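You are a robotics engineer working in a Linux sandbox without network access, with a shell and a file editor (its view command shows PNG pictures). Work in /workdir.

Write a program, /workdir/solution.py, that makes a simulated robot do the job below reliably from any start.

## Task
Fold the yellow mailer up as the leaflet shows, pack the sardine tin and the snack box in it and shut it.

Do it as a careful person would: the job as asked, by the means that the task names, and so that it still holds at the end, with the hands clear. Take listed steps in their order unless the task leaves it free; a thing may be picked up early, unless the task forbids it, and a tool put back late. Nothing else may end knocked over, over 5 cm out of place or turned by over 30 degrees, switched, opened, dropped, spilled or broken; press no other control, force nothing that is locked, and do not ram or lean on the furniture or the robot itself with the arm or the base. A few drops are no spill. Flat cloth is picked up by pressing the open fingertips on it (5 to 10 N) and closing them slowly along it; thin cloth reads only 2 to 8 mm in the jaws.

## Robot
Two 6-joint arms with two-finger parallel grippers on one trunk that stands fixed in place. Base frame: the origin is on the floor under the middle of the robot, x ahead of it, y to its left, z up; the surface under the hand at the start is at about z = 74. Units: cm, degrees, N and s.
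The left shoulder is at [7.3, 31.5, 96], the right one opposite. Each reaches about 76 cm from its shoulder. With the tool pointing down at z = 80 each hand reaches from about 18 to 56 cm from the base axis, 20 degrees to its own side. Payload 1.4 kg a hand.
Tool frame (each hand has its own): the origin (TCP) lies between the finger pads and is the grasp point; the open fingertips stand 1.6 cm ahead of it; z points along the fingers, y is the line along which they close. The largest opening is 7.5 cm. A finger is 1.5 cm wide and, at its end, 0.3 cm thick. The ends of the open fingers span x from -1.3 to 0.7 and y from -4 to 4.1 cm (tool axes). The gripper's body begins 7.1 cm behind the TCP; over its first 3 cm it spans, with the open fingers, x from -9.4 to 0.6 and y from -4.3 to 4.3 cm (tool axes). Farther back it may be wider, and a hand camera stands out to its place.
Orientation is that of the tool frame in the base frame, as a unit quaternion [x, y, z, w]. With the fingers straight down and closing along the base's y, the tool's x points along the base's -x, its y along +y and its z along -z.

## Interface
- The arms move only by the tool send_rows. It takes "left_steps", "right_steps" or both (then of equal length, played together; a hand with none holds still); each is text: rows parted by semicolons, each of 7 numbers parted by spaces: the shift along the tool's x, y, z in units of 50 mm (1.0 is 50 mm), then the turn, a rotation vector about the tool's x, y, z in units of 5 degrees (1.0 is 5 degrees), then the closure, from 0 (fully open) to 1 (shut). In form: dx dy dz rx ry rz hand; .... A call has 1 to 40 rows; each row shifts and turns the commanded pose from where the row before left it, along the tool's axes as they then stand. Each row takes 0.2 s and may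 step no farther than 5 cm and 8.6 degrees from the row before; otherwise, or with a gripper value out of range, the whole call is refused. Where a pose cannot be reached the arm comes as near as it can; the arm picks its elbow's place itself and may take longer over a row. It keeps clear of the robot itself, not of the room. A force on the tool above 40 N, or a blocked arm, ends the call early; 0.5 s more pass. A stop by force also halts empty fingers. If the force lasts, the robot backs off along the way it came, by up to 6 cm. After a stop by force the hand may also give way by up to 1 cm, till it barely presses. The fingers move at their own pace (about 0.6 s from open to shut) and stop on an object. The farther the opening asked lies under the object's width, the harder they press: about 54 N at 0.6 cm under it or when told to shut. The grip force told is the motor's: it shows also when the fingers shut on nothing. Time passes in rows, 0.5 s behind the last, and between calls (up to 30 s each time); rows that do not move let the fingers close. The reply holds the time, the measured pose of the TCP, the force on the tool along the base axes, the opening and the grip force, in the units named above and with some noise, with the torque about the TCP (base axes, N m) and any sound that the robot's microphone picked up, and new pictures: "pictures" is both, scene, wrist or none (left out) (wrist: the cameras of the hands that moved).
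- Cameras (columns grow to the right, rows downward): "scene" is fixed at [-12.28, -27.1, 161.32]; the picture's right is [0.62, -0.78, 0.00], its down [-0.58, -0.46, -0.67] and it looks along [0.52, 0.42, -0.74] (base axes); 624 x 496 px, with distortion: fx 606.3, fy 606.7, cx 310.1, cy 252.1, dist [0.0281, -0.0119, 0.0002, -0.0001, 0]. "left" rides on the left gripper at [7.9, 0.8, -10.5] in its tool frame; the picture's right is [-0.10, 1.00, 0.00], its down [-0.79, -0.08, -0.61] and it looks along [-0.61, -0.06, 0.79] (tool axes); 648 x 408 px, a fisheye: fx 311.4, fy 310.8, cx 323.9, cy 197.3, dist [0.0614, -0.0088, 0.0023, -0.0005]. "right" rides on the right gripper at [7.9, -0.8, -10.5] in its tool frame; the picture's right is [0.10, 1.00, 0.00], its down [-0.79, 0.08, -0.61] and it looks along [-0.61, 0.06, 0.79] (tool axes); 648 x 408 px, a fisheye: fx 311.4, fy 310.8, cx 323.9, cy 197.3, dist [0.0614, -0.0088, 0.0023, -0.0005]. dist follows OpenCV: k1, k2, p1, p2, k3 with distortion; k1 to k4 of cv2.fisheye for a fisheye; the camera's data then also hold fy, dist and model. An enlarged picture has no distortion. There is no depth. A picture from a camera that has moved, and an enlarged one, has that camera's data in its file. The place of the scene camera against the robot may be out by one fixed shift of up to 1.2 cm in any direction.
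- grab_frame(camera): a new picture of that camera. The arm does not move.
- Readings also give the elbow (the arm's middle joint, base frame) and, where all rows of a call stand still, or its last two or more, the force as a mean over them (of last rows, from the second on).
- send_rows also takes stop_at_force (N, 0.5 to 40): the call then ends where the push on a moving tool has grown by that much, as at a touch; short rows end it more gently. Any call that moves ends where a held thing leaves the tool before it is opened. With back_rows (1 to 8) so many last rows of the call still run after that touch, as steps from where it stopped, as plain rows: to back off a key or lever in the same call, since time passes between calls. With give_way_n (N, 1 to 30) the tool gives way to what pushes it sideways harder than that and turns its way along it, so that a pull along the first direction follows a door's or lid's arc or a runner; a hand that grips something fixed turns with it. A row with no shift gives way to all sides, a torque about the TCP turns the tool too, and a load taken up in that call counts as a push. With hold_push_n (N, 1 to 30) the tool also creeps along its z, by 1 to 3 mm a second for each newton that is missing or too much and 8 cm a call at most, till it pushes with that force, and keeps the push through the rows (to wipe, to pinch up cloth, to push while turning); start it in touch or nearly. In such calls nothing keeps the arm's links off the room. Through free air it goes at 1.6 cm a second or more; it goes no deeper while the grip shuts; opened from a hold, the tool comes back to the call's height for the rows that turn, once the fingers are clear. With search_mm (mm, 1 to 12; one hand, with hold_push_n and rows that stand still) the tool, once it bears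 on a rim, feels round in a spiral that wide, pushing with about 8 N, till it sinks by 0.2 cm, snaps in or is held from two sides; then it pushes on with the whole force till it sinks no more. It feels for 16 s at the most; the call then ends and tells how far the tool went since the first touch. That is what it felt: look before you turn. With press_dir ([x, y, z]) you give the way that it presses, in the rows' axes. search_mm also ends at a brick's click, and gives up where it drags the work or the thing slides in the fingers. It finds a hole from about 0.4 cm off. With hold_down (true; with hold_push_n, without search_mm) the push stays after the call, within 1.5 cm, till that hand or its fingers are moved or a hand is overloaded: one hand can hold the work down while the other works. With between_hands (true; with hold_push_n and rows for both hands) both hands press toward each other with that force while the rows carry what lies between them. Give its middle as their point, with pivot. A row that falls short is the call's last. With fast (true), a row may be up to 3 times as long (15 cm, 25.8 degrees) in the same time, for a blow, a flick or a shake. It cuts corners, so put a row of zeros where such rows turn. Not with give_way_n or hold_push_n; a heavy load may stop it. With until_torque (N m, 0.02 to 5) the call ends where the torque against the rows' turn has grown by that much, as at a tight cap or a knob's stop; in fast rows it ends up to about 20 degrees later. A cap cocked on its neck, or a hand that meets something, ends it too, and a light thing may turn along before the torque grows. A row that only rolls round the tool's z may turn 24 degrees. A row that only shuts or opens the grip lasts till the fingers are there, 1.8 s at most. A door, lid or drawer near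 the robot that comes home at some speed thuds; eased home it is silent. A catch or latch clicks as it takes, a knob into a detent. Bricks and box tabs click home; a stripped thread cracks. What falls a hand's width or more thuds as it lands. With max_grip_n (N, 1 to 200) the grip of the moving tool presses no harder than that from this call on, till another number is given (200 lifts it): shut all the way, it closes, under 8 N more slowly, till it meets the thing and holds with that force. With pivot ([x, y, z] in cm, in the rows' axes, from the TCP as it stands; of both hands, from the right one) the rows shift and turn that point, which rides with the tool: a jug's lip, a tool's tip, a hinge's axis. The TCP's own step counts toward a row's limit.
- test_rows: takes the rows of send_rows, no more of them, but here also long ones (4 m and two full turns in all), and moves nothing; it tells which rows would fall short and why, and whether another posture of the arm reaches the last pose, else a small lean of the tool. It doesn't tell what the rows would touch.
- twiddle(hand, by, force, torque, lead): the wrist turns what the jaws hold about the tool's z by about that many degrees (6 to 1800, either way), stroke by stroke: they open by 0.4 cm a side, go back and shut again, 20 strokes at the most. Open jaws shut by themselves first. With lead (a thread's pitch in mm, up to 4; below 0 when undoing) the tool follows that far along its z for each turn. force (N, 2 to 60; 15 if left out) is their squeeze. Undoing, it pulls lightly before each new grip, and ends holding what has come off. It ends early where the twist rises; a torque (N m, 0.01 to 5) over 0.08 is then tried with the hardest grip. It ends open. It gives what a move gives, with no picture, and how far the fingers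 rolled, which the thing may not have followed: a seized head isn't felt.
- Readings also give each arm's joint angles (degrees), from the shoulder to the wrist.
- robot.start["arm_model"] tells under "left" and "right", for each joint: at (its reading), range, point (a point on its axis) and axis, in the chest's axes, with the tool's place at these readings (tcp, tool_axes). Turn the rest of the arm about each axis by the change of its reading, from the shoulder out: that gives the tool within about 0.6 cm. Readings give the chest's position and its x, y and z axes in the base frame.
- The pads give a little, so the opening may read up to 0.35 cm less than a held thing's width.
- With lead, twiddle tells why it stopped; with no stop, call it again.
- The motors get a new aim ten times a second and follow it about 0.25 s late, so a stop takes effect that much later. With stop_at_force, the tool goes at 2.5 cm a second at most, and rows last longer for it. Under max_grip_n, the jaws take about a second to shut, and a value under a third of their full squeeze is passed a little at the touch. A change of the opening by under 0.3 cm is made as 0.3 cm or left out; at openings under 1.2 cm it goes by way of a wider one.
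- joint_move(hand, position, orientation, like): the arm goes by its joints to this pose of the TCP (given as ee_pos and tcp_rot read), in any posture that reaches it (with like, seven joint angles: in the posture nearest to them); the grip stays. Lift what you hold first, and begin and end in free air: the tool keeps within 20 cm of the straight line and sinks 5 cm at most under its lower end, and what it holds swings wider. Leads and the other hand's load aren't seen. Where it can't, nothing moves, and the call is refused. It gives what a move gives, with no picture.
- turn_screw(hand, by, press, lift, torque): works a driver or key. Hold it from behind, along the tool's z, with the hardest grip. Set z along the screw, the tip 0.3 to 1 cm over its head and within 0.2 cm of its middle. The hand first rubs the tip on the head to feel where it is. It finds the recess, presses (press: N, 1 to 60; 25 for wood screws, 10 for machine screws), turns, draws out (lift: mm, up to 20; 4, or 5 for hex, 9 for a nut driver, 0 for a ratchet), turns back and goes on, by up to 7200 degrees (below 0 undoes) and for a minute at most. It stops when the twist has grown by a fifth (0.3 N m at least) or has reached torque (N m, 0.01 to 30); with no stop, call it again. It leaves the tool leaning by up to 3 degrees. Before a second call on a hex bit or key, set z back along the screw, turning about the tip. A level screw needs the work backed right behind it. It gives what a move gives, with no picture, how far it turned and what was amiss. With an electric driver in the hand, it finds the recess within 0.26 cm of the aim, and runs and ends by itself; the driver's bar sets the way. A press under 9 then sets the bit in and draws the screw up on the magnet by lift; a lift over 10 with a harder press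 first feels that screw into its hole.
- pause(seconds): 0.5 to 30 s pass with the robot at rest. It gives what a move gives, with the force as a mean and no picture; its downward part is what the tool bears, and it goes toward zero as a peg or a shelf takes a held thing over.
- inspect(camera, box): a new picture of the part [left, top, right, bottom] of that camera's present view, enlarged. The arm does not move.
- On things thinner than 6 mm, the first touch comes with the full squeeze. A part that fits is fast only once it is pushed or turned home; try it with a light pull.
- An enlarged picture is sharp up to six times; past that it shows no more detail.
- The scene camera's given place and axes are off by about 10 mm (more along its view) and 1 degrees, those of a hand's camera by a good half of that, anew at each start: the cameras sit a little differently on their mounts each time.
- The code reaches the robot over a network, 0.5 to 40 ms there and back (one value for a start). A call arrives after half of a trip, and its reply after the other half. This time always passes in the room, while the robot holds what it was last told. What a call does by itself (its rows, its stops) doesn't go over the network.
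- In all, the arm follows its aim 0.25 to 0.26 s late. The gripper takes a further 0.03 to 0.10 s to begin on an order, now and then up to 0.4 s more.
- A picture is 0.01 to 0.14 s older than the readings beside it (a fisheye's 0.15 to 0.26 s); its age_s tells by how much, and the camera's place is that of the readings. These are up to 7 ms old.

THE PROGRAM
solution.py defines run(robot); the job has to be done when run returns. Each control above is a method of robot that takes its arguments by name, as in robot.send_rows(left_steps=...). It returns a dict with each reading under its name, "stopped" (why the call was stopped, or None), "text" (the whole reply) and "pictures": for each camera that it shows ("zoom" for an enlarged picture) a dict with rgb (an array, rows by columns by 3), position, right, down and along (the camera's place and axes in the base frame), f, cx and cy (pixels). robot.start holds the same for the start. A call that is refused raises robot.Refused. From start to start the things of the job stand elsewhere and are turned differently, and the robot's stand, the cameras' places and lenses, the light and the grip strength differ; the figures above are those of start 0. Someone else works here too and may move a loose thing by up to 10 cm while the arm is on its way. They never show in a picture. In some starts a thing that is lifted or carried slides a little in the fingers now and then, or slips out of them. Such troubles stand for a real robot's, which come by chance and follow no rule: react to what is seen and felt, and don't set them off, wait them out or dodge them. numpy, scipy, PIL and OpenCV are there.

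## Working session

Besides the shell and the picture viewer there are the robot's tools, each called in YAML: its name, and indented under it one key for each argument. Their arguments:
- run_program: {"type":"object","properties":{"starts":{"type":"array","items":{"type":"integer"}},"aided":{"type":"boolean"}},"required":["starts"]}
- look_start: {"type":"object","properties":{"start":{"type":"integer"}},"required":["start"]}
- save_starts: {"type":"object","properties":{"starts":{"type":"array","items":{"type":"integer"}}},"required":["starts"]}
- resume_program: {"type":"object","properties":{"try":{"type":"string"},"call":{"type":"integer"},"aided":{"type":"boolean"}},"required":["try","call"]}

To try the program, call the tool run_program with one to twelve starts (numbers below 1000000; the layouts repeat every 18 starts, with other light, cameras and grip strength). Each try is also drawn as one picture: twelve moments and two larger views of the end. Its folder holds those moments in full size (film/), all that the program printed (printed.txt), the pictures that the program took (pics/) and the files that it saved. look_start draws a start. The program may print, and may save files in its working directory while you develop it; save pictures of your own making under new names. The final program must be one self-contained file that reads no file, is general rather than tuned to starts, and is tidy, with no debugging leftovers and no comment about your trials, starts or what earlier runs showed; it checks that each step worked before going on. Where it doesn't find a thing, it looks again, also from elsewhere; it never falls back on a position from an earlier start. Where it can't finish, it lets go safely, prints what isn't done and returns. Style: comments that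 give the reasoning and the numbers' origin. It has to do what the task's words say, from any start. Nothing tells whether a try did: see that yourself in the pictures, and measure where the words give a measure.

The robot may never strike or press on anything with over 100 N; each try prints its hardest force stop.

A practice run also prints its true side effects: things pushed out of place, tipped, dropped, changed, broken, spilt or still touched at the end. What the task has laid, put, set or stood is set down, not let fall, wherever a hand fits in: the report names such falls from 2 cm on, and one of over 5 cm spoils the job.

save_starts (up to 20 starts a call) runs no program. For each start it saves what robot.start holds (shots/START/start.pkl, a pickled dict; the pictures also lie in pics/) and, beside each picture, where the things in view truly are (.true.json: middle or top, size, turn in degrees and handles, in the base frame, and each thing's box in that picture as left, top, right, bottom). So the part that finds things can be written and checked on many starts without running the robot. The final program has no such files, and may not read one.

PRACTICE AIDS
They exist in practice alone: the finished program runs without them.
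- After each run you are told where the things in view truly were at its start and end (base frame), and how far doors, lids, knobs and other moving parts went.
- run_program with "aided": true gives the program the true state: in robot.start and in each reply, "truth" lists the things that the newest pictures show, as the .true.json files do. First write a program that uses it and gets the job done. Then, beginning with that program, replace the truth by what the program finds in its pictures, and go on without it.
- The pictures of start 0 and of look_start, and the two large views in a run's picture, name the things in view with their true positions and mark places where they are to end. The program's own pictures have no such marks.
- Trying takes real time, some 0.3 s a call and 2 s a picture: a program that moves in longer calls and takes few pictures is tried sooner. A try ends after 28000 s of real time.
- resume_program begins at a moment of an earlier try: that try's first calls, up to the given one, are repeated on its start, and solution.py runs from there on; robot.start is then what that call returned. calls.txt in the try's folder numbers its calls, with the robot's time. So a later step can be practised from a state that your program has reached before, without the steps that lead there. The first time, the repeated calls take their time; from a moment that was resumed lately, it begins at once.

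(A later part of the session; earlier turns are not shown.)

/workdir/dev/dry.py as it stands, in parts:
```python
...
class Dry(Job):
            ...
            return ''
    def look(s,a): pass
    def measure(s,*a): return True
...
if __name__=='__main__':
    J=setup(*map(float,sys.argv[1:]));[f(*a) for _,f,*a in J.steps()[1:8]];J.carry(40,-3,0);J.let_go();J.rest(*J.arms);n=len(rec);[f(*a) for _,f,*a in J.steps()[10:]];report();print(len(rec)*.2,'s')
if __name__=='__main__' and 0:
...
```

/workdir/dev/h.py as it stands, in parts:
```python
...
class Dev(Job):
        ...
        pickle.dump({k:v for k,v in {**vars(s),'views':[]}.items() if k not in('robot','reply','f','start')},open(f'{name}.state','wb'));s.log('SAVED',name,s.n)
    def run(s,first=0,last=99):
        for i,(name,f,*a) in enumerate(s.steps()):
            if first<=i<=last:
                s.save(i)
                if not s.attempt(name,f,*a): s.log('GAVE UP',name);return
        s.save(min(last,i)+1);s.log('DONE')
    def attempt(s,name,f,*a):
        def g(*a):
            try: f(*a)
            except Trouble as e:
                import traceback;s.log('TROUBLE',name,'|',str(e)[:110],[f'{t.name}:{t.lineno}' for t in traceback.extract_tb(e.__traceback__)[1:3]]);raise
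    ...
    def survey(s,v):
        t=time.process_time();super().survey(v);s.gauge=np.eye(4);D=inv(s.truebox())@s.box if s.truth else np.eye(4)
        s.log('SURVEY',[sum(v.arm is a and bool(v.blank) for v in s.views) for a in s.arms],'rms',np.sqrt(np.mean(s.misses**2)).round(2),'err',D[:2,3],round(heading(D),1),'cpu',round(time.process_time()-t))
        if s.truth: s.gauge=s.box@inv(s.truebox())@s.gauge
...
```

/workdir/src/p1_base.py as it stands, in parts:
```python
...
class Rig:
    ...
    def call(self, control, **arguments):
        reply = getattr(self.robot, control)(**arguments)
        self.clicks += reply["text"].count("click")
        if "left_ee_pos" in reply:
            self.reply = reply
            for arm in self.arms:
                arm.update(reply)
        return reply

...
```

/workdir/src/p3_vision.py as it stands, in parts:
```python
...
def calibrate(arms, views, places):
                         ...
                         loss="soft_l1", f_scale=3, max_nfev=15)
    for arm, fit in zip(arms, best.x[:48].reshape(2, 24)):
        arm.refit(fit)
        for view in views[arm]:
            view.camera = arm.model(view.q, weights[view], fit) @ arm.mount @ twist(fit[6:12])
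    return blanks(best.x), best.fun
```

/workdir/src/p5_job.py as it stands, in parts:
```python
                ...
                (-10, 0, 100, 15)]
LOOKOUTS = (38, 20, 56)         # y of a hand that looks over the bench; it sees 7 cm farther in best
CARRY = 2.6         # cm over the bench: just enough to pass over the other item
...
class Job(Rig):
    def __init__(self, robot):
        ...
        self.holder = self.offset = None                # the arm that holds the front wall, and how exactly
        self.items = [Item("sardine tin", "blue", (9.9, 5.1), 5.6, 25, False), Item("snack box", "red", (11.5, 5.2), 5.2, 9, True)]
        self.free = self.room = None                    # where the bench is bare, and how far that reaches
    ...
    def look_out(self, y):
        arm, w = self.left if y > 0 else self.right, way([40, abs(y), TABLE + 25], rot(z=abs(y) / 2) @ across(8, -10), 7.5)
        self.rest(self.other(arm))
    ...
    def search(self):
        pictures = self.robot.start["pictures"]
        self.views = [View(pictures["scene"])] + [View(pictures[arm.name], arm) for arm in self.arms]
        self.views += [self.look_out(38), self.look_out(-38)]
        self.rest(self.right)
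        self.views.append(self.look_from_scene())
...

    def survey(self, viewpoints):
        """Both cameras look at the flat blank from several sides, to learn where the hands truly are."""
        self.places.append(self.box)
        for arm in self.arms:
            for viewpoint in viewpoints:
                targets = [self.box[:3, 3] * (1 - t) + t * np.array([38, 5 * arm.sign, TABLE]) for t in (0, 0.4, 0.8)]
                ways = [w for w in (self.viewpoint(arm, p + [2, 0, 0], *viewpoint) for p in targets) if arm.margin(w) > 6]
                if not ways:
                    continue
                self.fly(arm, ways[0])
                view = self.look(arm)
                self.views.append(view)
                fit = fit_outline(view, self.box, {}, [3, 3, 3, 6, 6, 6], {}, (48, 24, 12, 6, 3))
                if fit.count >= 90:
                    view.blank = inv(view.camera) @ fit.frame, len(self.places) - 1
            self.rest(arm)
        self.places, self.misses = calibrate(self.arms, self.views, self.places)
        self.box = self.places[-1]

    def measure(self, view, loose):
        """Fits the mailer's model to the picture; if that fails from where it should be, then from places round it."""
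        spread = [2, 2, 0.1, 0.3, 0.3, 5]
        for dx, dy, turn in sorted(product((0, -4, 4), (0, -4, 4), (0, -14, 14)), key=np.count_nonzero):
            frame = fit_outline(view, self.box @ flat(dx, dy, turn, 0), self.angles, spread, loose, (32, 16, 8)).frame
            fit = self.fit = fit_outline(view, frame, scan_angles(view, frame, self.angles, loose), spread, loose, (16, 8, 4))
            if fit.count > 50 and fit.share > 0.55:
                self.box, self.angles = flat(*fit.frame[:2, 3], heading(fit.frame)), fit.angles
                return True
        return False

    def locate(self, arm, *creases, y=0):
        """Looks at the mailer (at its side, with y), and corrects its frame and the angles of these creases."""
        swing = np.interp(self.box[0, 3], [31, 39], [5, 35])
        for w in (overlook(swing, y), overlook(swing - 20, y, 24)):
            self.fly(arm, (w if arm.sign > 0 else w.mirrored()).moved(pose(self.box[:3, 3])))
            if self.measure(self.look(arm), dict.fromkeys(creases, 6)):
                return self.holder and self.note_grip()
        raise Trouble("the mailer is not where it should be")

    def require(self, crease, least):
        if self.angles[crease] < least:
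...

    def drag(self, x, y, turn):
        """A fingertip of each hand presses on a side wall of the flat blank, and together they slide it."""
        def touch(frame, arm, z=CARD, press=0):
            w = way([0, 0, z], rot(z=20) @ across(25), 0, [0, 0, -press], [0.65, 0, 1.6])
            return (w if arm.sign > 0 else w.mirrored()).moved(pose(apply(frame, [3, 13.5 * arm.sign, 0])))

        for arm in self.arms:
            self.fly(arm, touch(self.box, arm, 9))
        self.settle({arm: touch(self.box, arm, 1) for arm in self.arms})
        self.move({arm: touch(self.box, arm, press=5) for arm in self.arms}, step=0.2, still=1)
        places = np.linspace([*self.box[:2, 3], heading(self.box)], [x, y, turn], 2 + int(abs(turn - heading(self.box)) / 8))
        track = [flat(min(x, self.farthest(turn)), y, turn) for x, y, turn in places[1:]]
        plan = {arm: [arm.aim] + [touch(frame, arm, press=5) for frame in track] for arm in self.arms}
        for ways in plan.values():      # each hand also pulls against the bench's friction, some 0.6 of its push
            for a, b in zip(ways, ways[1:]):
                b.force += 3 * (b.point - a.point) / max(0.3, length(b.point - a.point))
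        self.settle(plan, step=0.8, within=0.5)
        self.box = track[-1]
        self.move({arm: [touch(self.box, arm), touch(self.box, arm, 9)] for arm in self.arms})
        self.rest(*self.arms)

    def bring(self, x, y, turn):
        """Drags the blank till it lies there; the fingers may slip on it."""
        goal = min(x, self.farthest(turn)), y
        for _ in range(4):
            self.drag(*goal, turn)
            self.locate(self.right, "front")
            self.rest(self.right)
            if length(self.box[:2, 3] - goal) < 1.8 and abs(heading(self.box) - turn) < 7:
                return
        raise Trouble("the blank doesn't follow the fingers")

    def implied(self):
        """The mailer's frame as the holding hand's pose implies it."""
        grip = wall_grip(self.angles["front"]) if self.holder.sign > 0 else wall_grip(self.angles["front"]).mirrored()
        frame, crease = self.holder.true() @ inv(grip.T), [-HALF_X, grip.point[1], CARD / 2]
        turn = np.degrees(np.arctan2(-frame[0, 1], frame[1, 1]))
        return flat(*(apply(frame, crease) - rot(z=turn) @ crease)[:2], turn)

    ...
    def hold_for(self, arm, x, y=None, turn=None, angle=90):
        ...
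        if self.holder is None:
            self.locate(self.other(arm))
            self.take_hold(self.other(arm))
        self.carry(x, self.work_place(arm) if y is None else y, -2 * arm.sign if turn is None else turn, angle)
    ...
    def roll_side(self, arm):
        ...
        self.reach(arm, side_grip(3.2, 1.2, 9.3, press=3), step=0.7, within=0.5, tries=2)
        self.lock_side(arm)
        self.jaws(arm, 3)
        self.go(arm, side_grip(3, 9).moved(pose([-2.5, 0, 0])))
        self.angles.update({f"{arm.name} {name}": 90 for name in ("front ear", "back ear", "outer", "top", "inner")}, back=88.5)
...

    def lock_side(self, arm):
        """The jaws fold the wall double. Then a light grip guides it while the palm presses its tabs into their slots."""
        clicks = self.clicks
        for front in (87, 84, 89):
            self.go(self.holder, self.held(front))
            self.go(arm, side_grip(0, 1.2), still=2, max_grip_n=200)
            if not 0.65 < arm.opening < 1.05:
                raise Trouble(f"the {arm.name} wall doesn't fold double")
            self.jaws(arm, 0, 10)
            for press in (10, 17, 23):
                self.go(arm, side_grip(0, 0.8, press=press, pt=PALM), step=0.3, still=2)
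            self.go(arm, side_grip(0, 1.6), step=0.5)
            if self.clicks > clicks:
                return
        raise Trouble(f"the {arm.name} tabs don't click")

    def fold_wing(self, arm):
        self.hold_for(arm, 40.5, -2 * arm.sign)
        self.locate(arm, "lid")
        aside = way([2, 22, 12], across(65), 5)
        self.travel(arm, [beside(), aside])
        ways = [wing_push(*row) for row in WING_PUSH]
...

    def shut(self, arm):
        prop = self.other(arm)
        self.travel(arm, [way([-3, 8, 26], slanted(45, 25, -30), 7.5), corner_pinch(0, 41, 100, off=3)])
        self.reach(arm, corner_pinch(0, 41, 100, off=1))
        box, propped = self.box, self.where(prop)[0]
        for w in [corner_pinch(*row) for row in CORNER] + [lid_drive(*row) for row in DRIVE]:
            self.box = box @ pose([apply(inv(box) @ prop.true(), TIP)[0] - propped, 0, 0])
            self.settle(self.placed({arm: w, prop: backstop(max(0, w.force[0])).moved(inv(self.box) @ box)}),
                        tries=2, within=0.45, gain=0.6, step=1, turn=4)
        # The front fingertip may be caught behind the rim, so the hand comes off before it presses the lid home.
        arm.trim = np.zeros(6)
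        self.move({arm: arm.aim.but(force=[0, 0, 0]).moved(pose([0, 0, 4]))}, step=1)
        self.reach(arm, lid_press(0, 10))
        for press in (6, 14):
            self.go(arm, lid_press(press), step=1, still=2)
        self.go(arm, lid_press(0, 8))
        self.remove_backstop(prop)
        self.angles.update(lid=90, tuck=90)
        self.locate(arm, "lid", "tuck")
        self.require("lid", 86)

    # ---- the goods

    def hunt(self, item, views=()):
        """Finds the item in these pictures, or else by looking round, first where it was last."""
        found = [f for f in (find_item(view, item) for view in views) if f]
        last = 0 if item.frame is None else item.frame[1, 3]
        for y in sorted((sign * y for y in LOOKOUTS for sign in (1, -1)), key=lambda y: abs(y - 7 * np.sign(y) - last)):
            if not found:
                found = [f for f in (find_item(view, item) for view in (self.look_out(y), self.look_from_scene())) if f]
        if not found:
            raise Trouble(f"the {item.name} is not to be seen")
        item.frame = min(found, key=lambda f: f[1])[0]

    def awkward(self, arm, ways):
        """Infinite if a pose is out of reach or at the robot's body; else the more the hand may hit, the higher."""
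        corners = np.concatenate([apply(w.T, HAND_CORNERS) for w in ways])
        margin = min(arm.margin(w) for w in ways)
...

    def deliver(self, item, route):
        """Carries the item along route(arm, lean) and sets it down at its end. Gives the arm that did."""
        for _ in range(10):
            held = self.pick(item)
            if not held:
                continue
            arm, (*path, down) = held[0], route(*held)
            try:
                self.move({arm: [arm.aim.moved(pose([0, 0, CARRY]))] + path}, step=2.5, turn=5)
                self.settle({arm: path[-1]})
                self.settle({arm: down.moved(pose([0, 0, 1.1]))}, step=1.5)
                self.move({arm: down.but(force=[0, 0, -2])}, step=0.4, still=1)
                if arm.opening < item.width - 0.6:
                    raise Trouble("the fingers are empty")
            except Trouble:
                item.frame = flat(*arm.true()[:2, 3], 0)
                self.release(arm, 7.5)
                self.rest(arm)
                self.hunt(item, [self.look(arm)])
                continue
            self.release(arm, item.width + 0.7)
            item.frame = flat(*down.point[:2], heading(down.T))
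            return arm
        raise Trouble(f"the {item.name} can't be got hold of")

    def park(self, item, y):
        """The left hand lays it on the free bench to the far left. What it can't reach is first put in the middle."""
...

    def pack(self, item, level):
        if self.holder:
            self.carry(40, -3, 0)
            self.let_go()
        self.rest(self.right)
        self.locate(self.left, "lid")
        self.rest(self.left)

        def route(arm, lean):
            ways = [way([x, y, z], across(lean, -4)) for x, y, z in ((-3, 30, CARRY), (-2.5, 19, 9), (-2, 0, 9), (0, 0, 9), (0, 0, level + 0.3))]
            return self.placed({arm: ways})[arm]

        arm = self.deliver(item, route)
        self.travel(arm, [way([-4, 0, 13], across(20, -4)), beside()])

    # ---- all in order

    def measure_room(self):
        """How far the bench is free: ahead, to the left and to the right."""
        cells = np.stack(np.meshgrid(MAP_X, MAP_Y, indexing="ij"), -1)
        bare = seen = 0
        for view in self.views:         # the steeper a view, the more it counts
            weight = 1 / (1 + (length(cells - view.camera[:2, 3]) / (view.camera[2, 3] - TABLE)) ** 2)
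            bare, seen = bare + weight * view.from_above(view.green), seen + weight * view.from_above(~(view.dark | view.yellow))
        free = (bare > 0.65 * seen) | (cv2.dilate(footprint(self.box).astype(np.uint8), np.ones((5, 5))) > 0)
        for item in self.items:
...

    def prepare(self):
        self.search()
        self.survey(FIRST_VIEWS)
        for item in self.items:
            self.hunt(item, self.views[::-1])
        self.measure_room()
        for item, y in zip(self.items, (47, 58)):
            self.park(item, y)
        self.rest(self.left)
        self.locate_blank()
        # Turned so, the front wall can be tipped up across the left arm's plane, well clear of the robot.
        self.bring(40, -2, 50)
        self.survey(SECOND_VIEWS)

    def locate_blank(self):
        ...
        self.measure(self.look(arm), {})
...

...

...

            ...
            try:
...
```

View /tmp/v.png

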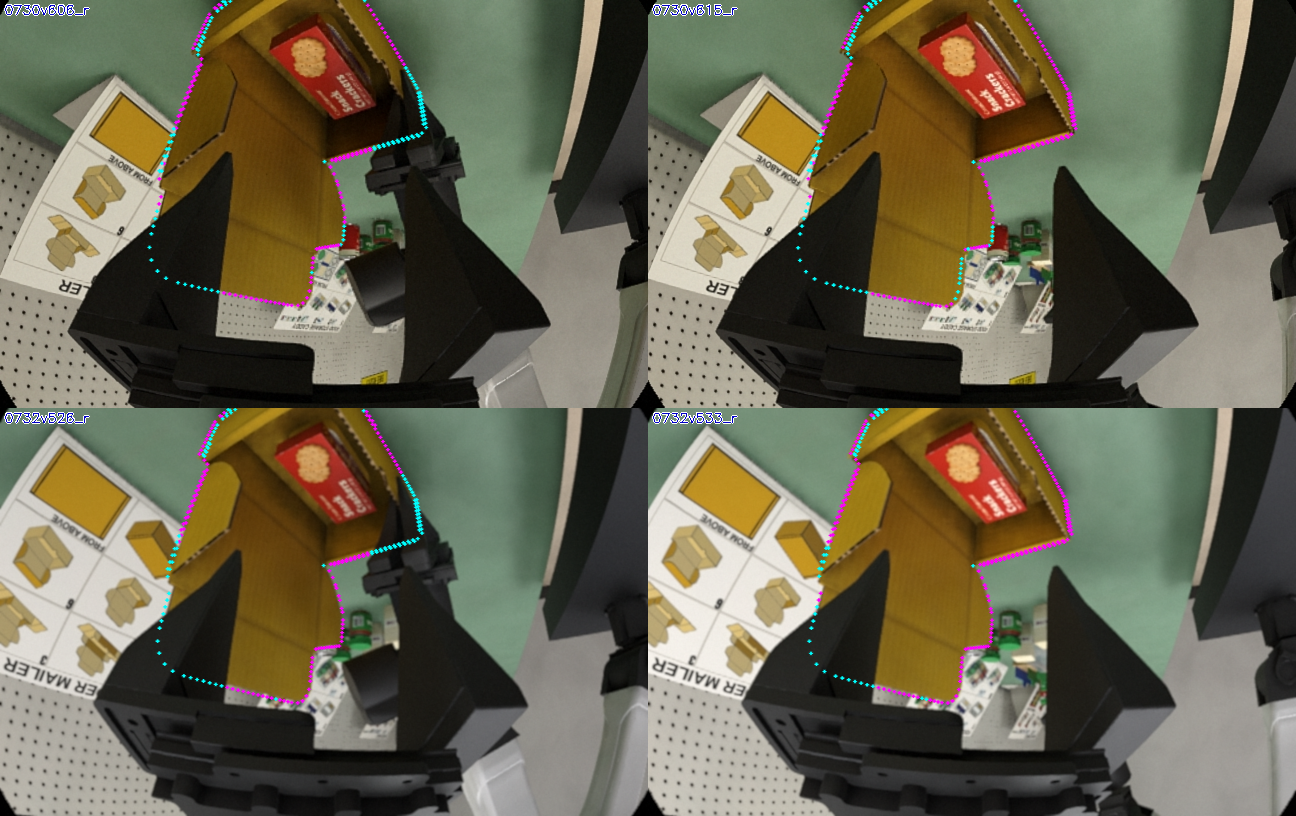

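```bash
cd /workdir && cat > /tmp/a.py <<'EOF'
from vw import *
for x in (27,30,34,38,42,47):
    o=''
    for y in (-26,-18,-10,-2,4):
        sw=np.interp(x,[31,39],[5,35]);r=[]
        for w in (overlook(sw,0),overlook(sw-20,0,24)):
            w=w.mirrored().moved(pose([x,y,TABLE]));q,m=joints(-1,w.T);C=apply(w.T,HAND_CORNERS);_,P,_=chain(-1,q)
            r.append(f'{m:3.0f}/{min(C[:,0].min(),P[4][0]-4):3.0f}')
        o+=' | '+' '.join(r)
    print(x,o)
w=overlook(35).mirrored().moved(pose([40,0,TABLE]));print(apply(w.T,HAND_CORNERS)[:,2].min()-74)
for y in (56,64,68,72):
    w=way([40, y, TABLE + 25], rot(z=y/ 2) @ across(8, -10), 7.5);print(y,joints(1,w.T))
EOF
dev/py /tmp/a.py
```

```text
27  |   2/ 21 -16/ 25 |  14/ 21  -3/ 25 |  25/ 21   6/ 25 |  35/ 21  14/ 25 |  40/ 21  19/ 25
30  |   6/ 24 -13/ 28 |  16/ 24  -3/ 28 |  26/ 24   5/ 28 |  34/ 24  12/ 28 |  39/ 24  16/ 28
34  |  14/ 25  -6/ 30 |  23/ 25   2/ 30 |  32/ 25  10/ 30 |  39/ 25  18/ 30 |  42/ 25  21/ 30
38  |  24/ 24   2/ 30 |  32/ 24  10/ 30 |  39/ 24  19/ 30 |  44/ 24  26/ 30 |  46/ 24  29/ 30
42  |  27/ 27   3/ 33 |  35/ 27  12/ 33 |  41/ 27  20/ 33 |  44/ 27  26/ 33 |  45/ 27  28/ 33
47  |  27/ 32  -0/ 38 |  34/ 32   9/ 38 |  39/ 32  16/ 38 |  42/ 32  21/ 38 |  42/ 32  22/ 38
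20.307292583032464
56 (array([35.36, 25.64, 66.87, 78.59, -9.21, 97.35]), np.float64(9.406968883670729))
64 (array([ 43.48,  43.2 ,  38.46,  90.13,  -9.82, 101.48]), np.float64(-2.125115408055393))
68 (array([ 46.85,  57.06,  13.76, 101.2 , -10.02, 102.85]), np.float64(-13.203830221615192))
72 (array([ 49.82,  58.77,  13.76,  99.66, -10.15, 103.82]), np.float64(-38.13340182060635))
```

```bash
cd /workdir && python3 - <<'EOF'
import re
def sub(f,a,b,n=1):
    s=open(f).read();assert s.count(a)>=1,(f,a[:60]);open(f,'w').write(s.replace(a,b,n))
def between(f,a,b,new):
    s=open(f).read();i=s.index(a);j=s.index(b,i);open(f,'w').write(s[:i]+new+s[j:])
J='src/p5_job.py';V='src/p3_vision.py';B='src/p1_base.py'
sub(J,"LOOKOUTS = (38, 20, 56)         # y of a hand that looks over the bench; it sees 7 cm farther in best",
"LOOKOUTS = {38: 40, 20: 40, 56: 40, 67: 29}         # y: x of a hand that looks over the bench; it sees best 7 cm farther in")
sub(J,"arm, w = self.left if y > 0 else self.right, way([40, abs(y), TABLE + 25], rot(z=abs(y) / 2) @ across(8, -10), 7.5)",
"arm = self.left if y > 0 else self.right\n        w = way([LOOKOUTS[abs(y)], abs(y), TABLE + 25], rot(z=abs(y) / 2) @ across(8, -10), 7.5)")
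between(J,"    def survey(self","    def require(",'''    def survey(self, viewpoints):
        """Both cameras look at the flat blank from several sides, to learn where the hands truly are."""
        views = []
        for arm in self.arms:
            for viewpoint in viewpoints:
                targets = [self.box[:3, 3] * (1 - t) + t * np.array([38, 5 * arm.sign, TABLE]) for t in (0, 0.4, 0.8)]
                ways = [w for w in (self.viewpoint(arm, p + [2, 0, 0], *viewpoint) for p in targets) if arm.margin(w) > 6]
                if not ways:
                    continue
                self.fly(arm, ways[0])
                view = self.look(arm)
                views.append(view)
                fit = fit_outline(view, self.box, {}, [3, 3, 3, 6, 6, 6], {}, (48, 24, 12, 6, 3))
                if fit.count >= 90:
                    view.blank = inv(view.camera) @ fit.frame, len(self.places)
            if sum(bool(view.blank) for view in views if view.arm is arm) < len(viewpoints) / 2:
                raise Trouble("the blank doesn't show well enough")
            self.rest(arm)
        self.places = calibrate(self.arms, self.views + views, self.places + [self.box])
        self.views += views
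        self.box = self.places[-1]

    def measure(self, view, loose):
        """Fits the mailer's model to the picture; if that fails from where it should be, then from places round it."""
        def fit_from(frame):
            spread = [2, 2, 0.1, 0.3, 0.3, 5]
            frame = fit_outline(view, frame, self.angles, spread, loose, (32, 16, 8)).frame
            return fit_outline(view, frame, scan_angles(view, frame, self.angles, loose), spread, loose, (16, 8, 4))

        fit = fit_from(self.box)
        if fit.share < 0.6:
            shifts = range(-12, 13, 3)
            around = [self.box @ flat(*change, 0) for change in product(shifts, shifts, range(-60, 61, 15))]
            around.sort(key=lambda frame: mismatch(view, frame, self.angles))
            fit = max([fit] + [fit_from(frame) for frame in around[:3]], key=lambda f: f.count)
        self.fit = fit
        if fit.count < 50 or fit.share < 0.4:
            return False
        self.box, self.angles = flat(*fit.frame[:2, 3], heading(fit.frame)), fit.angles
        return True

    def locate(self, arm, *creases, y=0):
        """Looks at the mailer (at its side, with y), and corrects its frame and the angles of these creases."""
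        swing = np.interp(self.box[0, 3], [31, 39], [5, 35])
        for w in (overlook(swing, y), overlook(swing - 12, y + 3, 23)):
            self.fly(arm, (w if arm.sign > 0 else w.mirrored()).moved(pose(self.box[:3, 3])))
            if self.measure(self.look(arm), dict.fromkeys(creases, 6)):
                return self.holder and self.note_grip()
        raise Trouble("the mailer is not where it should be")

''')
between(J,"    def drag(self","    def implied(",'''    def drag(self, x, y, turn):
        """A fingertip of each hand presses on a side wall of the flat blank, and together they slide it."""
        def touch(frame, arm, z=CARD, press=0):
            w = way([0, 0, z], rot(z=20) @ across(25), 0, [0, 0, -press], [0.65, 0, 1.6])
            return (w if arm.sign > 0 else w.mirrored()).moved(pose(apply(frame, [3, 13.5 * arm.sign, 0])))

        for arm in self.arms:
            self.fly(arm, touch(self.box, arm, 9))
        self.settle({arm: touch(self.box, arm, 1) for arm in self.arms})
        self.move({arm: touch(self.box, arm, press=9) for arm in self.arms}, step=0.2, still=1)
        legs = 1 + int(max(abs(turn - heading(self.box)) / 8, length(self.box[:2, 3] - [x, y]) / 3))
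        extra = {arm: np.zeros(3) for arm in self.arms}
        for x, y, turn in np.linspace([*self.box[:2, 3], heading(self.box)], [x, y, turn], legs + 1)[1:]:
            self.box = flat(min(x, self.farthest(turn)), y, turn)
            plan = {arm: touch(self.box, arm, press=9) for arm in self.arms}
            # Each hand pulls against the bench's friction, some 0.55 of its push, and harder when it lags.
            for arm, w in plan.items():
                extra[arm][:2] = np.clip(extra[arm] + 0.7 * (arm.aim.point - apply(arm.true(), w.pt)), -3, 3)[:2]
                ahead = w.point - arm.aim.point
                w.force += 5 * ahead / max(0.5, length(ahead)) + extra[arm]
            self.move(plan, step=0.8)
        self.move({arm: touch(self.box, arm, press=2) for arm in self.arms}, still=1)
        self.move({arm: touch(self.box, arm, 9) for arm in self.arms})
        self.rest(*self.arms)

    def bring(self, x, y, turn):
        """Drags the blank till it lies there; the fingers may slip on it."""
        goal = min(x, self.farthest(turn)), y
        for _ in range(5):
            arm = self.right if self.box[1, 3] > -10 else self.left
            self.locate(arm, "front")
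            self.rest(arm)
            if length(self.box[:2, 3] - goal) < 1.8 and abs(heading(self.box) - turn) < 7:
                return
            self.drag(*goal, turn)
        raise Trouble("the blank doesn't follow the fingers")

''')
between(J,"    def lock_side(self","    def fold_wing(",'''    def lock_side(self, arm):
        """The jaws fold the wall double. Then a light grip guides it while the palm presses its tabs into their slots."""
        def press(*forces):
            for force in forces:
                self.go(arm, side_grip(None, 0.8, press=force, pt=PALM), step=0.3, still=2)
            self.go(arm, side_grip(None, 1.6), step=0.5)

        clicks = self.clicks
        for front, grip, hardest in ((87, 10, 23), (84, 7, 25), (89, 7, 27), (86, 5, 27)):
            self.go(self.holder, self.held(front))
            self.go(arm, side_grip(0, 1.2), still=2, max_grip_n=200)
            if not 0.65 < arm.opening < 1.05:
                raise Trouble(f"the {arm.name} wall doesn't fold double")
            self.jaws(arm, 0, grip)
            press(10, 17, hardest)
            if self.clicks > clicks:        # the tabs hold it now; without the pads' friction it goes right home
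                self.jaws(arm, 1.8)
                return press(12, 21)
        raise Trouble(f"the {arm.name} tabs don't click")

''')
between(J,"    def prepare(self)","    def withdraw(",'''    def prepare(self):
        self.search()
        self.survey(FIRST_VIEWS)
        for item in self.items:
            self.hunt(item, self.views[::-1])
        self.measure_room()

    def turn_blank(self):
        """Turned so, the front wall can be tipped up across the left arm's plane, well clear of the robot."""
        self.rest(*self.arms)
        self.bring(40, -2, 50)
        self.survey(SECOND_VIEWS)

    def steps(self):
        left, right, (tin, snack) = self.left, self.right, self.items
        return [("find the things", self.prepare), ("lay the sardine tin aside", self.park, tin, 47),
                ("lay the snack box aside", self.park, snack, 58), ("turn the blank", self.turn_blank),
                ("raise the front wall", self.raise_front_wall),
                ("crease the back wall", self.break_back_crease), ("raise the back wall", self.raise_back_wall),
                ("fold in the right ears", self.fold_ears, right), ("lock the right wall", self.roll_side, right),
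                ("fold in the left ears", self.fold_ears, left), ("lock the left wall", self.roll_side, left),
                ("pack the sardine tin", self.pack, tin, CARD), ("pack the snack box", self.pack, snack, CARD + 2),
                ("fold in the right wing", self.fold_wing, right), ("fold in the left wing", self.fold_wing, left),
                ("fold in the tuck flap", self.fold_tuck, left), ("shut the lid", self.shut, left)]

''')
sub(J,'''        pictures = self.robot.start["pictures"]
        self.views = [View(pictures["scene"])] + [View(pictures[arm.name], arm) for arm in self.arms]
        self.views += [self.look_out(38), self.look_out(-38)]
''','''        self.views, self.places = [self.look_from_scene()] + [self.look(arm) for arm in self.arms], []
        self.views += [self.look_out(38), self.look_out(-38)]
''')
sub(V,'''    for arm, fit in zip(arms, best.x[:48].reshape(2, 24)):
        arm.refit(fit)''','''    calibrate.rms = np.sqrt(np.mean(best.fun ** 2))
    if np.mean(best.fun ** 2) > 4:
        raise Trouble("the views of the blank don't agree")
    for arm, fit in zip(arms, best.x[:48].reshape(2, 24)):
        arm.refit(fit)''')
sub(V,"    return blanks(best.x), best.fun","    return blanks(best.x)")
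sub('dev/h.py',"np.sqrt(np.mean(s.misses**2)).round(2)","calibrate.rms.round(2)")
EOF
sed -i 's/J.steps()\[1:8\]/J.steps()[4:11]/; s/J.steps()\[10:\]/J.steps()[13:]/' dev/dry.py
cat > /tmp/a.py <<'EOF'
from vw import *
import time
w=way([29, 67, TABLE + 25], rot(z=67/ 2) @ across(8, -10), 7.5);print(joints(1,w.T))
for x in (28,34,42,47):
    o=''
    for y in (-12,-4,4,10,17,26):
        sw=np.interp(x,[31,39],[5,35]);r=[]
        for w in (overlook(sw,0),overlook(sw-12,3,23)):
            w=w.mirrored().moved(pose([x,y,TABLE]));q,m=joints(-1,w.T);C=apply(w.T,HAND_CORNERS);_,P,_=chain(-1,q)
            r.append(f'{m:3.0f}/{min(C[:,0].min(),P[4][0]-4):3.0f}')
        o+=' | '+' '.join(r)
    print(x,o)
class F(Job):
    def __init__(s): pass
for f in('073_start1/v118_r','073_start1/v121_r','073_start0/v615_r','073_start2/v533_r')+tuple(x[14:-4] for x in sorted(glob.glob('/workdir/runs/073_start5/v1[34]*_r.pkl'))[:2]):
    d=load(f'/workdir/runs/{f}.pkl');j=F();j.box=d['box'];j.angles=d['angles'];t=time.time();r=j.measure(d['view'],{});D=inv(d['true'])@j.box
    print(f,r,j.fit.count,round(j.fit.share,2),D[:2,3],round(heading(D),1),round(time.time()-t,1))
EOF
dev/py /tmp/a.py
```

```text
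(array([ 57.52,  28.08,  63.13,  82.91, -11.37, 114.14]), np.float64(3.863937174672472))
28  |  23/ 22   6/ 25 |  33/ 22  16/ 25 |  40/ 22  24/ 25 |  42/ 22  28/ 25 |  41/ 22  29/ 25 |  33/ 22  24/ 25
34  |  30/ 25  12/ 28 |  38/ 25  21/ 28 |  42/ 25  28/ 28 |  43/ 25  30/ 28 |  41/ 25  31/ 28 |  28/ 25  24/ 28
42  |  40/ 27  23/ 31 |  44/ 27  30/ 31 |  45/ 27  34/ 31 |  43/ 27  35/ 31 |  38/ 27  33/ 31 |  -4/ 27  13/ 31
47  |  38/ 32  21/ 36 |  41/ 32  27/ 36 |  42/ 32  30/ 36 |  39/ 32  30/ 36 |  31/ 32  26/ 36 | -30/ 32 -17/ 36
073_start1/v118_r True 157 0.98 [-0.22 -0.16] 0.9 1.0
073_start1/v121_r True 154 0.99 [ 0.05 -0.18] 0.6 1.0
073_start0/v615_r True 99 0.5 [-0.06 -0.03] 0.4 1.3
073_start2/v533_r True 105 0.52 [-0.08 -0.09] 0.9 1.4
073_start5/v139_r True 126 0.87 [-0.32  0.01] -0.8 1.0
073_start5/v142_r True 118 0.89 [-0.22 -0.01] -0.9 1.0
```

```bash
cd /workdir && for s in 2 6 7; do echo == $s; dev/lg 73 $s | grep -E 'shut:128[0-9]' | head -12| tail -8 | cut -c1-170; done; dev/lg 73 6 | grep -E 'pack|deliver|release|pick' | tail -22 | cut -c1-150
```

```text
== 2
#634 shut:1281 t958 L(-6.8,-3.0,10.4) o7.5 | BW91 FW90 lW93 L86 T93 dM(-0.0,-0.4,-1)
#635 shut:1282 t959 L(-3.4,0.0,10.2) o1.98 | BW91 FW90 lW93 L86 T93 dM(-0.0,-0.4,-1)
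#636 shut:1282 t960 L(-3.4,-0.1,10.2) o1.98 | BW91 FW90 lW93 L86 T93 dM(-0.0,-0.4,-1)
#637 shut:1282 t961 L(-3.4,0.1,10.0)F(-4,3,1) o1.98 | BW91 FW90 lW93 L86 T93 dM(-0.0,-0.4,-1)
#638 shut:1284 t963 L(-4.1,0.5,6.4)e(-0.6,0.5,-0.2)F(0,-1,8) o1.98 | BW91 FW89 lW93 L91 T88 dM(-0.0,-0.4,-1)
#639 shut:1284 t964 L(-4.1,0.6,6.3)e(-0.6,0.6,-0.3)F(-3,1,16) o1.96 | BW91 FW89 lW93 L91 T88 dM(-0.0,-0.4,-1)
#640 shut:1285 t965 L(-3.9,0.2,7.5)e(-0.4,0.2,-0.5)F(-5,3,-1) o1.98 | BW91 FW89 lW93 L91 T88 dM(-0.0,-0.4,-1)
TROUBLE shut the lid | the lid crease is bent by only 86 degrees ['shut:1289', 'require:967']
== 6
#672 shut:1281 t980 L(-6.7,-2.9,9.9)e(0.3,0.1,-0.4)F(5,-6,-1) o7.25 | BW91 FW90 L84 T95 dM(0.3,-0.5,-1)
#673 shut:1282 t981 L(-3.2,0.1,9.6)e(0.3,0.1,-0.4) o1.99 | BW91 FW90 L84 T95 dM(0.3,-0.5,-1)
#674 shut:1282 t982 L(-3.4,0.0,9.7)e(0.1,0.0,-0.3) o1.99 | BW91 FW90 L84 T95 dM(0.3,-0.5,-1)
#675 shut:1282 t983 L(-3.5,0.2,9.7)e(0.0,0.2,-0.3) o1.99 | BW91 FW90 L84 T95 dM(0.3,-0.5,-1)
#676 shut:1284 t984 L(-3.8,0.4,6.4)e(-0.3,0.4,-0.2)F(0,1,6) o1.97 | BW91 FW89 L91 T88 dM(0.3,-0.5,-1)
#677 shut:1284 t986 L(-3.8,0.3,6.3)e(-0.3,0.3,-0.3)F(-2,-0,14) o1.97 | BW91 FW89 L91 T88 dM(0.3,-0.5,-1)
#678 shut:1285 t987 L(-3.7,0.1,8.1) o1.99 | BW91 FW89 L91 T88 dM(0.3,-0.5,-1)
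== 7
#620 shut:1281 t934 L(-6.8,-3.0,10.0) o7.46 | BW91 FW89 lW94 L88 rW94 T92 dM(0.3,-0.2,-2)
#621 shut:1282 t935 L(-3.5,-0.0,9.8)F(-5,5,1) o1.99 | BW91 FW89 lW94 L88 rW94 T92 dM(0.3,-0.2,-2)
#622 shut:1282 t936 L(-3.5,-0.0,9.9) o1.99 | BW91 FW89 lW94 L88 rW94 T92 dM(0.3,-0.2,-2)
#623 shut:1284 t938 L(-4.1,0.6,6.5)e(-0.6,0.6,-0.1)F(1,-2,9) o1.99 | BW91 FW89 lW94 L91 rW94 T88 dM(0.3,-0.2,-2)
#624 shut:1284 t939 L(-4.0,0.7,6.4)e(-0.5,0.7,-0.2)F(-0,-0,16) o1.99 | BW91 FW89 lW94 L91 rW94 T88 dM(0.3,-0.2,-2)
#625 shut:1285 t940 L(-3.7,0.4,7.6)e(-0.2,0.4,-0.4)F(5,-4,-1) o1.99 | BW91 FW89 lW94 L91 rW94 T88 dM(0.3,-0.2,-2)
TROUBLE shut the lid | the lid crease is bent by only 86 degrees ['shut:1289', 'require:967']
#521 deliver:1384 t775 L(0.0,0.1,1.7)F(-5,6,-0) o5.59 | BW89 FW90 dM(0.2,-0.0,1) sar[38.6, -3.6, 76.2],-90
#522 deliver:1385 t776 L(-0.2,0.2,0.9)e(-0.2,0.2,0.3) o5.59 | BW89 FW90 dM(0.2,-0.0,1)
#524 release:1372 t779 L(0.1,-0.1,8.8)F(7,-8,-0) o6.28 | BW89 FW90 dM(0.2,-0.0,-0)
#525 pack:1427 t782 L(-1.7,27.3,14.0)e(0.3,0.3,-0.0) o3.0 | FW90 rW5 dM(0.2,-0.0,-0)
#530 pick:1353 t788 L(-9.6,61.4,11.5)F(-4,-3,-2) o7.5 | rW5 dM(0.1,-0.0,-0)
#533 pick:1353 t791 L(-9.1,62.2,5.9) o7.5 | rW5 dM(0.1,-0.0,-0)
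#536 pick:1362 t793 L(-7.6,62.4,4.0)F(-4,-3,0) o7.5 | rW5 dM(0.1,-0.0,-0)
#537 pick:1362 t794 L(-7.6,62.4,3.9) o7.5 | rW5 dM(0.1,-0.0,-0)
#538 pick:1362 t794 L(-7.9,62.2,3.8)F(-4,-5,0) o7.5 | rW5 dM(0.1,-0.0,-0)
#539 pick:1363 t796 L(-7.8,62.1,0.8)F(-4,-3,1) o7.5 | rW5 dM(0.1,-0.0,-0)
#540 pick:1363 t796 L(-8.0,62.1,0.5) o7.5 | rW5 dM(0.1,-0.0,-0)
#541 pick:1363 t797 L(-7.8,62.2,0.6) o7.5 | rW5 dM(0.1,-0.0,-0)
#544 deliver:1382 t808 L(0.2,0.5,8.7)e(0.2,0.5,-0.3)F(-7,7,-0) o5.04 | BW89 FW90 dM(0.1,-0.0,-0) sna[38.8, -3.3, 83.2],-91
#545 deliver:1383 t809 L(0.3,0.5,8.7)e(0.3,0.5,-0.3) o5.04 | BW89 FW90 dM(0.1,-0.0,-0)
#546 deliver:1383 t809 L(0.3,0.2,8.9) o5.04 | BW89 FW90 dM(0.1,-0.0,-0)
#547 deliver:1383 t810 L(0.1,0.2,9.0)F(-6,7,-1) o5.04 | BW89 FW90 dM(0.1,-0.0,-0)
#548 deliver:1384 t811 L(0.1,0.2,3.6)F(-4,5,2) o5.04 | BW89 FW90 rW5 dM(0.1,-0.0,-0) sna[38.8, -3.5, 78.2],-91
#549 deliver:1384 t812 L(0.0,0.1,3.5) o5.04 | BW89 FW90 rW5 dM(0.1,-0.0,-0)
#550 deliver:1384 t813 L(-0.0,0.1,3.4)F(-7,9,0) o5.04 | BW89 FW90 rW5 dM(0.1,-0.0,-0)
#551 deliver:1385 t814 L(-0.0,-0.1,2.9) o5.04 | BW89 FW90 rW5 dM(0.1,-0.0,-0)
#553 release:1372 t816 L(-0.1,-0.2,11.1)e(-0.1,-0.2,0.5)F(-4,5,-2) o5.92 | BW89 FW90 rW5 dM(0.1,-0.0,-0)
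#554 pack:1427 t819 L(-1.7,27.1,13.6)e(0.3,0.1,-0.4) o3.04 | FW90 rW5 dM(0.1,-0.0,-0)
```

```bash
cd /workdir && cat > dev/ed.py <<'EOF'
def sub(f,a,b,n=1):
    s=open(f).read();assert s.count(a)>=1,(f,a[:60]);open(f,'w').write(s.replace(a,b,n))
def between(f,a,b,new):
    s=open(f).read();i=s.index(a);j=s.index(b,i) if b else len(s);open(f,'w').write(s[:i]+new+s[j:])
J='/workdir/src/p5_job.py';V='/workdir/src/p3_vision.py';B='/workdir/src/p1_base.py';W='/workdir/src/p4_ways.py'
EOF
PYTHONPATH=dev python3 - <<'EOF'
from ed import *
sub(J,"rot(z=abs(y) / 2) @ across(8, -10)","rot(z=0.55 * abs(y)) @ across(8, -10)")
sub(J,'''            arm = self.right if self.box[1, 3] > -10 else self.left
            self.locate(arm, "front")
            self.rest(arm)
''','''            self.locate(self.right, "front")
            self.rest(self.right)
''')
sub(J,'''            if self.measure(self.look(arm), dict.fromkeys(creases, 6)):
                return self.holder and self.note_grip()
''','''            view = self.look(arm)
            if self.measure(view, dict.fromkeys(creases, 6)):
                if self.holder:
                    self.note_grip()
                return view
''')
sub(J,'''            self.locate(self.other(arm))
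            self.take_hold''','''            self.locate(self.other(arm), *[] if self.locked else ["front"])
            self.take_hold''')
sub(J,'''        self.items = [Item''','''        self.locked = False                             # from then on the front wall stands by itself
        self.items = [Item''')
sub(J,'''        self.lock_side(arm)
''','''        self.lock_side(arm)
        self.locked = True
''')
between(J,"    def shut(self","    # ---- the goods",'''    def shut(self, arm):
        prop = self.other(arm)
        if length(self.where(prop) - [6.9, 1.2 * prop.sign, 3.1]) > 3:      # an earlier attempt was broken off
            self.locate(arm, "lid", "tuck")
            self.rest(arm)
            self.place_backstop(prop)
        if self.angles["lid"] < 72:
            self.tuck_in(arm, prop)
        self.reach(arm, lid_press(0, 12))
        for press in (6, 14):
            self.go(arm, lid_press(press), step=1, still=2)
        height = self.where(arm)[2]
        self.go(arm, lid_press(0, 9))
        self.remove_backstop(prop)
        if height > 7.3:            # a shut lid's top is 6.6 cm high
            raise Trouble("the lid doesn't go down")
        # With its flap outside, it would spring back to about 55 degrees.
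        self.angles.update(lid=90, tuck=90)
        self.locate(arm, "lid")
        self.require("lid", 79)

    def tuck_in(self, arm, prop):
        lid, tuck = (np.clip(self.angles[name], *span) for name, span in (("lid", (0, 55)), ("tuck", (41, 80))))
        (_, _, up), *_ = rows = [(max(lid, a), b, *rest) for a, b, *rest in CORNER if b > tuck][:]
        self.travel(arm, [way([-3, 8, 26], slanted(45, 25, -30), 7.5), corner_pinch(lid, tuck, up + 15, off=3)])
        self.reach(arm, corner_pinch(lid, tuck, up + 15, off=1))
        box, propped = self.box, self.where(prop)[0]
        self.angles.update(lid=50, tuck=60)         # as they spring back if this goes wrong
        for w in [corner_pinch(*row) for row in rows] + [lid_drive(*row) for row in DRIVE]:
            self.box = box @ pose([apply(inv(box) @ prop.true(), TIP)[0] - propped, 0, 0])
            self.settle(self.placed({arm: w, prop: backstop(max(0, w.force[0])).moved(inv(self.box) @ box)}),
                        tries=2, within=0.45, gain=0.6, step=1, turn=4)
        # The front fingertip may be caught behind the rim, so the hand comes off before it presses the lid home.
        arm.trim = np.zeros(6)
        self.move({arm: arm.aim.but(force=[0, 0, 0]).moved(pose([0, 0, 4]))}, step=1)

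''')
sub(J,'''        (_, _, up), *_ = rows = [(max(lid, a), b, *rest) for a, b, *rest in CORNER if b > tuck][:]
''','''        rows = [(max(lid, a), b, *rest) for a, b, *rest in CORNER if b > tuck]
        up = rows[0][2] + 15
''')
sub(J,"corner_pinch(lid, tuck, up + 15, off=3)","corner_pinch(lid, tuck, up, off=3)")
sub(J,"corner_pinch(lid, tuck, up + 15, off=1)","corner_pinch(lid, tuck, up, off=1)")
between(J,"    def deliver(self","    def park(",'''    def deliver(self, item, route):
        """Carries the item along route(arm, lean) and sets it down at its end. Gives the arm that did."""
        held = next(filter(None, (self.pick(item) for _ in range(8))), None)
        if not held:
            raise Trouble(f"the {item.name} can't be got hold of")
        arm, (*path, down) = held[0], route(*held)
        try:
            self.move({arm: [arm.aim.moved(pose([0, 0, CARRY]))] + path}, step=2.5, turn=5)
            self.settle({arm: path[-1]})
            self.settle({arm: down.moved(pose([0, 0, 1.1]))}, step=1.5)
            self.move({arm: down.but(force=[0, 0, -2])}, step=0.4, still=1)
            if arm.opening < item.width - 0.6:
                raise Trouble(f"the {item.name} has slipped out")
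        except Trouble:
            if arm.opening > item.width - 0.6:      # still held: it is set down on whatever is under it
                with suppress(Trouble):
                    self.move({arm: arm.aim.moved(pose([0, 0, TABLE + 0.5 - arm.aim.point[2]]))}, step=0.5, stop_at_force=6)
            raise
        finally:
            item.frame = flat(*arm.aim.point[:2], heading(arm.aim.T))
            self.release(arm, item.width + 0.7)
        return arm

''')
between(J,"    def pack(self","    # ---- all in order",'''    def pack(self, item, level):
        def route(arm, lean):
            places = (-3, 30, CARRY), (-2.5, 19, 9), (-2, 0, 9), (0, 0, 9), (0, 0, level + 0.3)
            return self.placed({arm: [way(place, across(lean, -4)) for place in places]})[arm]

        def packed():
            """Whether its colour covers 15 square cm inside the walls; lying free, it shows 30 to 45."""
            view = self.locate(self.left, "lid")
            cells = [[x, y, level + 2] for x in np.arange(-5.5, 6, 0.5) for y in np.arange(-9, 9.5, 0.5)]
            self.shown = view.at(getattr(view, item.colour) > item.vivid, apply(self.box, cells)).sum() / 4
            return self.shown > 15

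        if self.holder:
            self.carry(40, -3, 0)
            self.let_go()
        self.rest(self.right)
        if not packed():
            self.rest(self.left)
            arm = self.deliver(item, route)
            self.travel(arm, [way([-4, 0, 13], across(20, -4)), beside()])
            self.rest(self.right)
            if not packed():
                raise Trouble(f"the {item.name} is not in the mailer")

''')
sub(J,"item.vivid","0.33")
between(J,"    def attempt(self",None,'''    def attempt(self, what, step, *arguments):
        for _ in range(5):
            try:
                step(*arguments)
                return True
            except Trouble as trouble:
                print(f"Trying to {what}: {trouble}.")
                if self.holder and not 0.1 < self.holder.opening < 0.5:
                    self.holder = None
                for arm in self.arms:
                    if arm is not self.holder:
                        self.withdraw(arm)
        return False

    def run(self):
        steps = self.steps()
        while steps and self.attempt(*steps[0]):
            steps.pop(0)
        for arm in self.arms:
            self.withdraw(arm)
        print("Not done: " + ", ".join(what for what, *_ in steps) if steps else "The mailer is packed and shut.")


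def run(robot):
    Job(robot).run()
''')
sub(B,'''        reply = getattr(self.robot, control)(**arguments)
''','''        try:
            reply = getattr(self.robot, control)(**arguments)
        except self.robot.Refused as refusal:
            for arm in self.arms:
                arm.rest_here(arm.aim.gap)
            raise Trouble(f"{control} was refused: {refusal}") from None
''')
sub('dev/h.py','''    def run(s,first=0,last=99):
        for i,(name,f,*a) in enumerate(s.steps()):
            if first<=i<=last:
                s.save(i)
                if not s.attempt(name,f,*a): s.log('GAVE UP',name);return
        s.save(min(last,i)+1);s.log('DONE')''','''    def run(s,first=0,last=99):
        for i,(name,f,*a) in enumerate(s.steps()):
            if first<=i<=last:
                s.save(i)
                if not s.attempt(name,f,*a): s.log('GAVE UP',name);break
                if 'pack' in name: s.log('SHOWN',round(s.shown))
        else: s.save(min(last,i)+1);s.log('DONE')
        if last==99:
            for a in s.arms: s.withdraw(a)
            s.look_from_scene();s.log('END',' '.join(f"{AB.get(n,n)}{t['now']:.0f}" for n,t in sorted(s.truth.items()) if 'now' in t and abs(t['now']-90)>2.5),'t',round(s.reply['time']))''')
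EOF
cat > dev/exp.py <<'EOF'
from h import *
def run(robot):
    Dev(robot).run()
EOF
cat > /tmp/a.py <<'EOF'
from vw import *
cells = np.array([[x, y, 0] for x in np.arange(-5.5, 6, 0.5) for y in np.arange(-9, 9.5, 0.5)])
for st in (0,2,6,7):
  o=''
  for f in sorted(glob.glob(f'/workdir/runs/073_start{st}/v[4-6]*.pkl')):
    d=load(f)
    if d['tag']=='locate' and d['angles']['left top']==90 and d['angles']['left wing']==0:
        v=d['view'];o+=' '+f[-10:-4]+str([round(v.at(getattr(v,c)>.33,apply(d['box'],cells+[0,0,z])).sum()/4) for c,z in(('blue',2.3),('red',4.3))])
  print(st,o[:200])
EOF
dev/py /tmp/a.py; sed -i 's/    def look(s,a): pass/    def look(s,a): pass\n    def where(s,a,p=TIP): return apply(inv(s.box)@a.aim.T,p)/' dev/dry.py; dev/py dev/dry.py 66 40 -40 2>&1 | tail -40 | cut -c1-170
```

```text
0  v523_l[0, 0] v551_l[30, 0] v579_l[0, 38] v593_r[0, 44] v606_r[0, 45] v615_r[0, 39] v618_r[0, 42] v624_r[0, 40] v627_r[0, 40] v631_r[0, 40] v634_r[0, 43] v638_r[0, 40] v641_r[0, 43]
2  v452_l[0, 0] v478_l[31, 0] v501_l[0, 45] v515_r[0, 44] v526_r[0, 39] v533_r[0, 43] v536_r[0, 44] v542_r[0, 44] v545_r[0, 46] v549_r[0, 44] v552_r[0, 46] v556_r[0, 44] v569_l[0, 39]
6  v502_l[0, 0] v528_l[35, 0] v557_l[0, 43] v571_r[0, 46] v584_r[0, 44] v593_r[0, 40] v606_l[0, 41]
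7  v450_l[0, 0] v476_l[34, 0] v503_l[0, 46] v517_r[0, 42] v531_r[0, 47] v540_r[0, 43] v554_l[0, 46]
('raise_front_wall:1115', 'l', -2) {'front': 1.3}
('press:1243', 'r', 2) {'body': 17.5}
('press:1243', 'l', -2) {'body': 17.5}
('tuck_in:1327', 'l', -2) {'tuck': 1.4}
288.6 s
```

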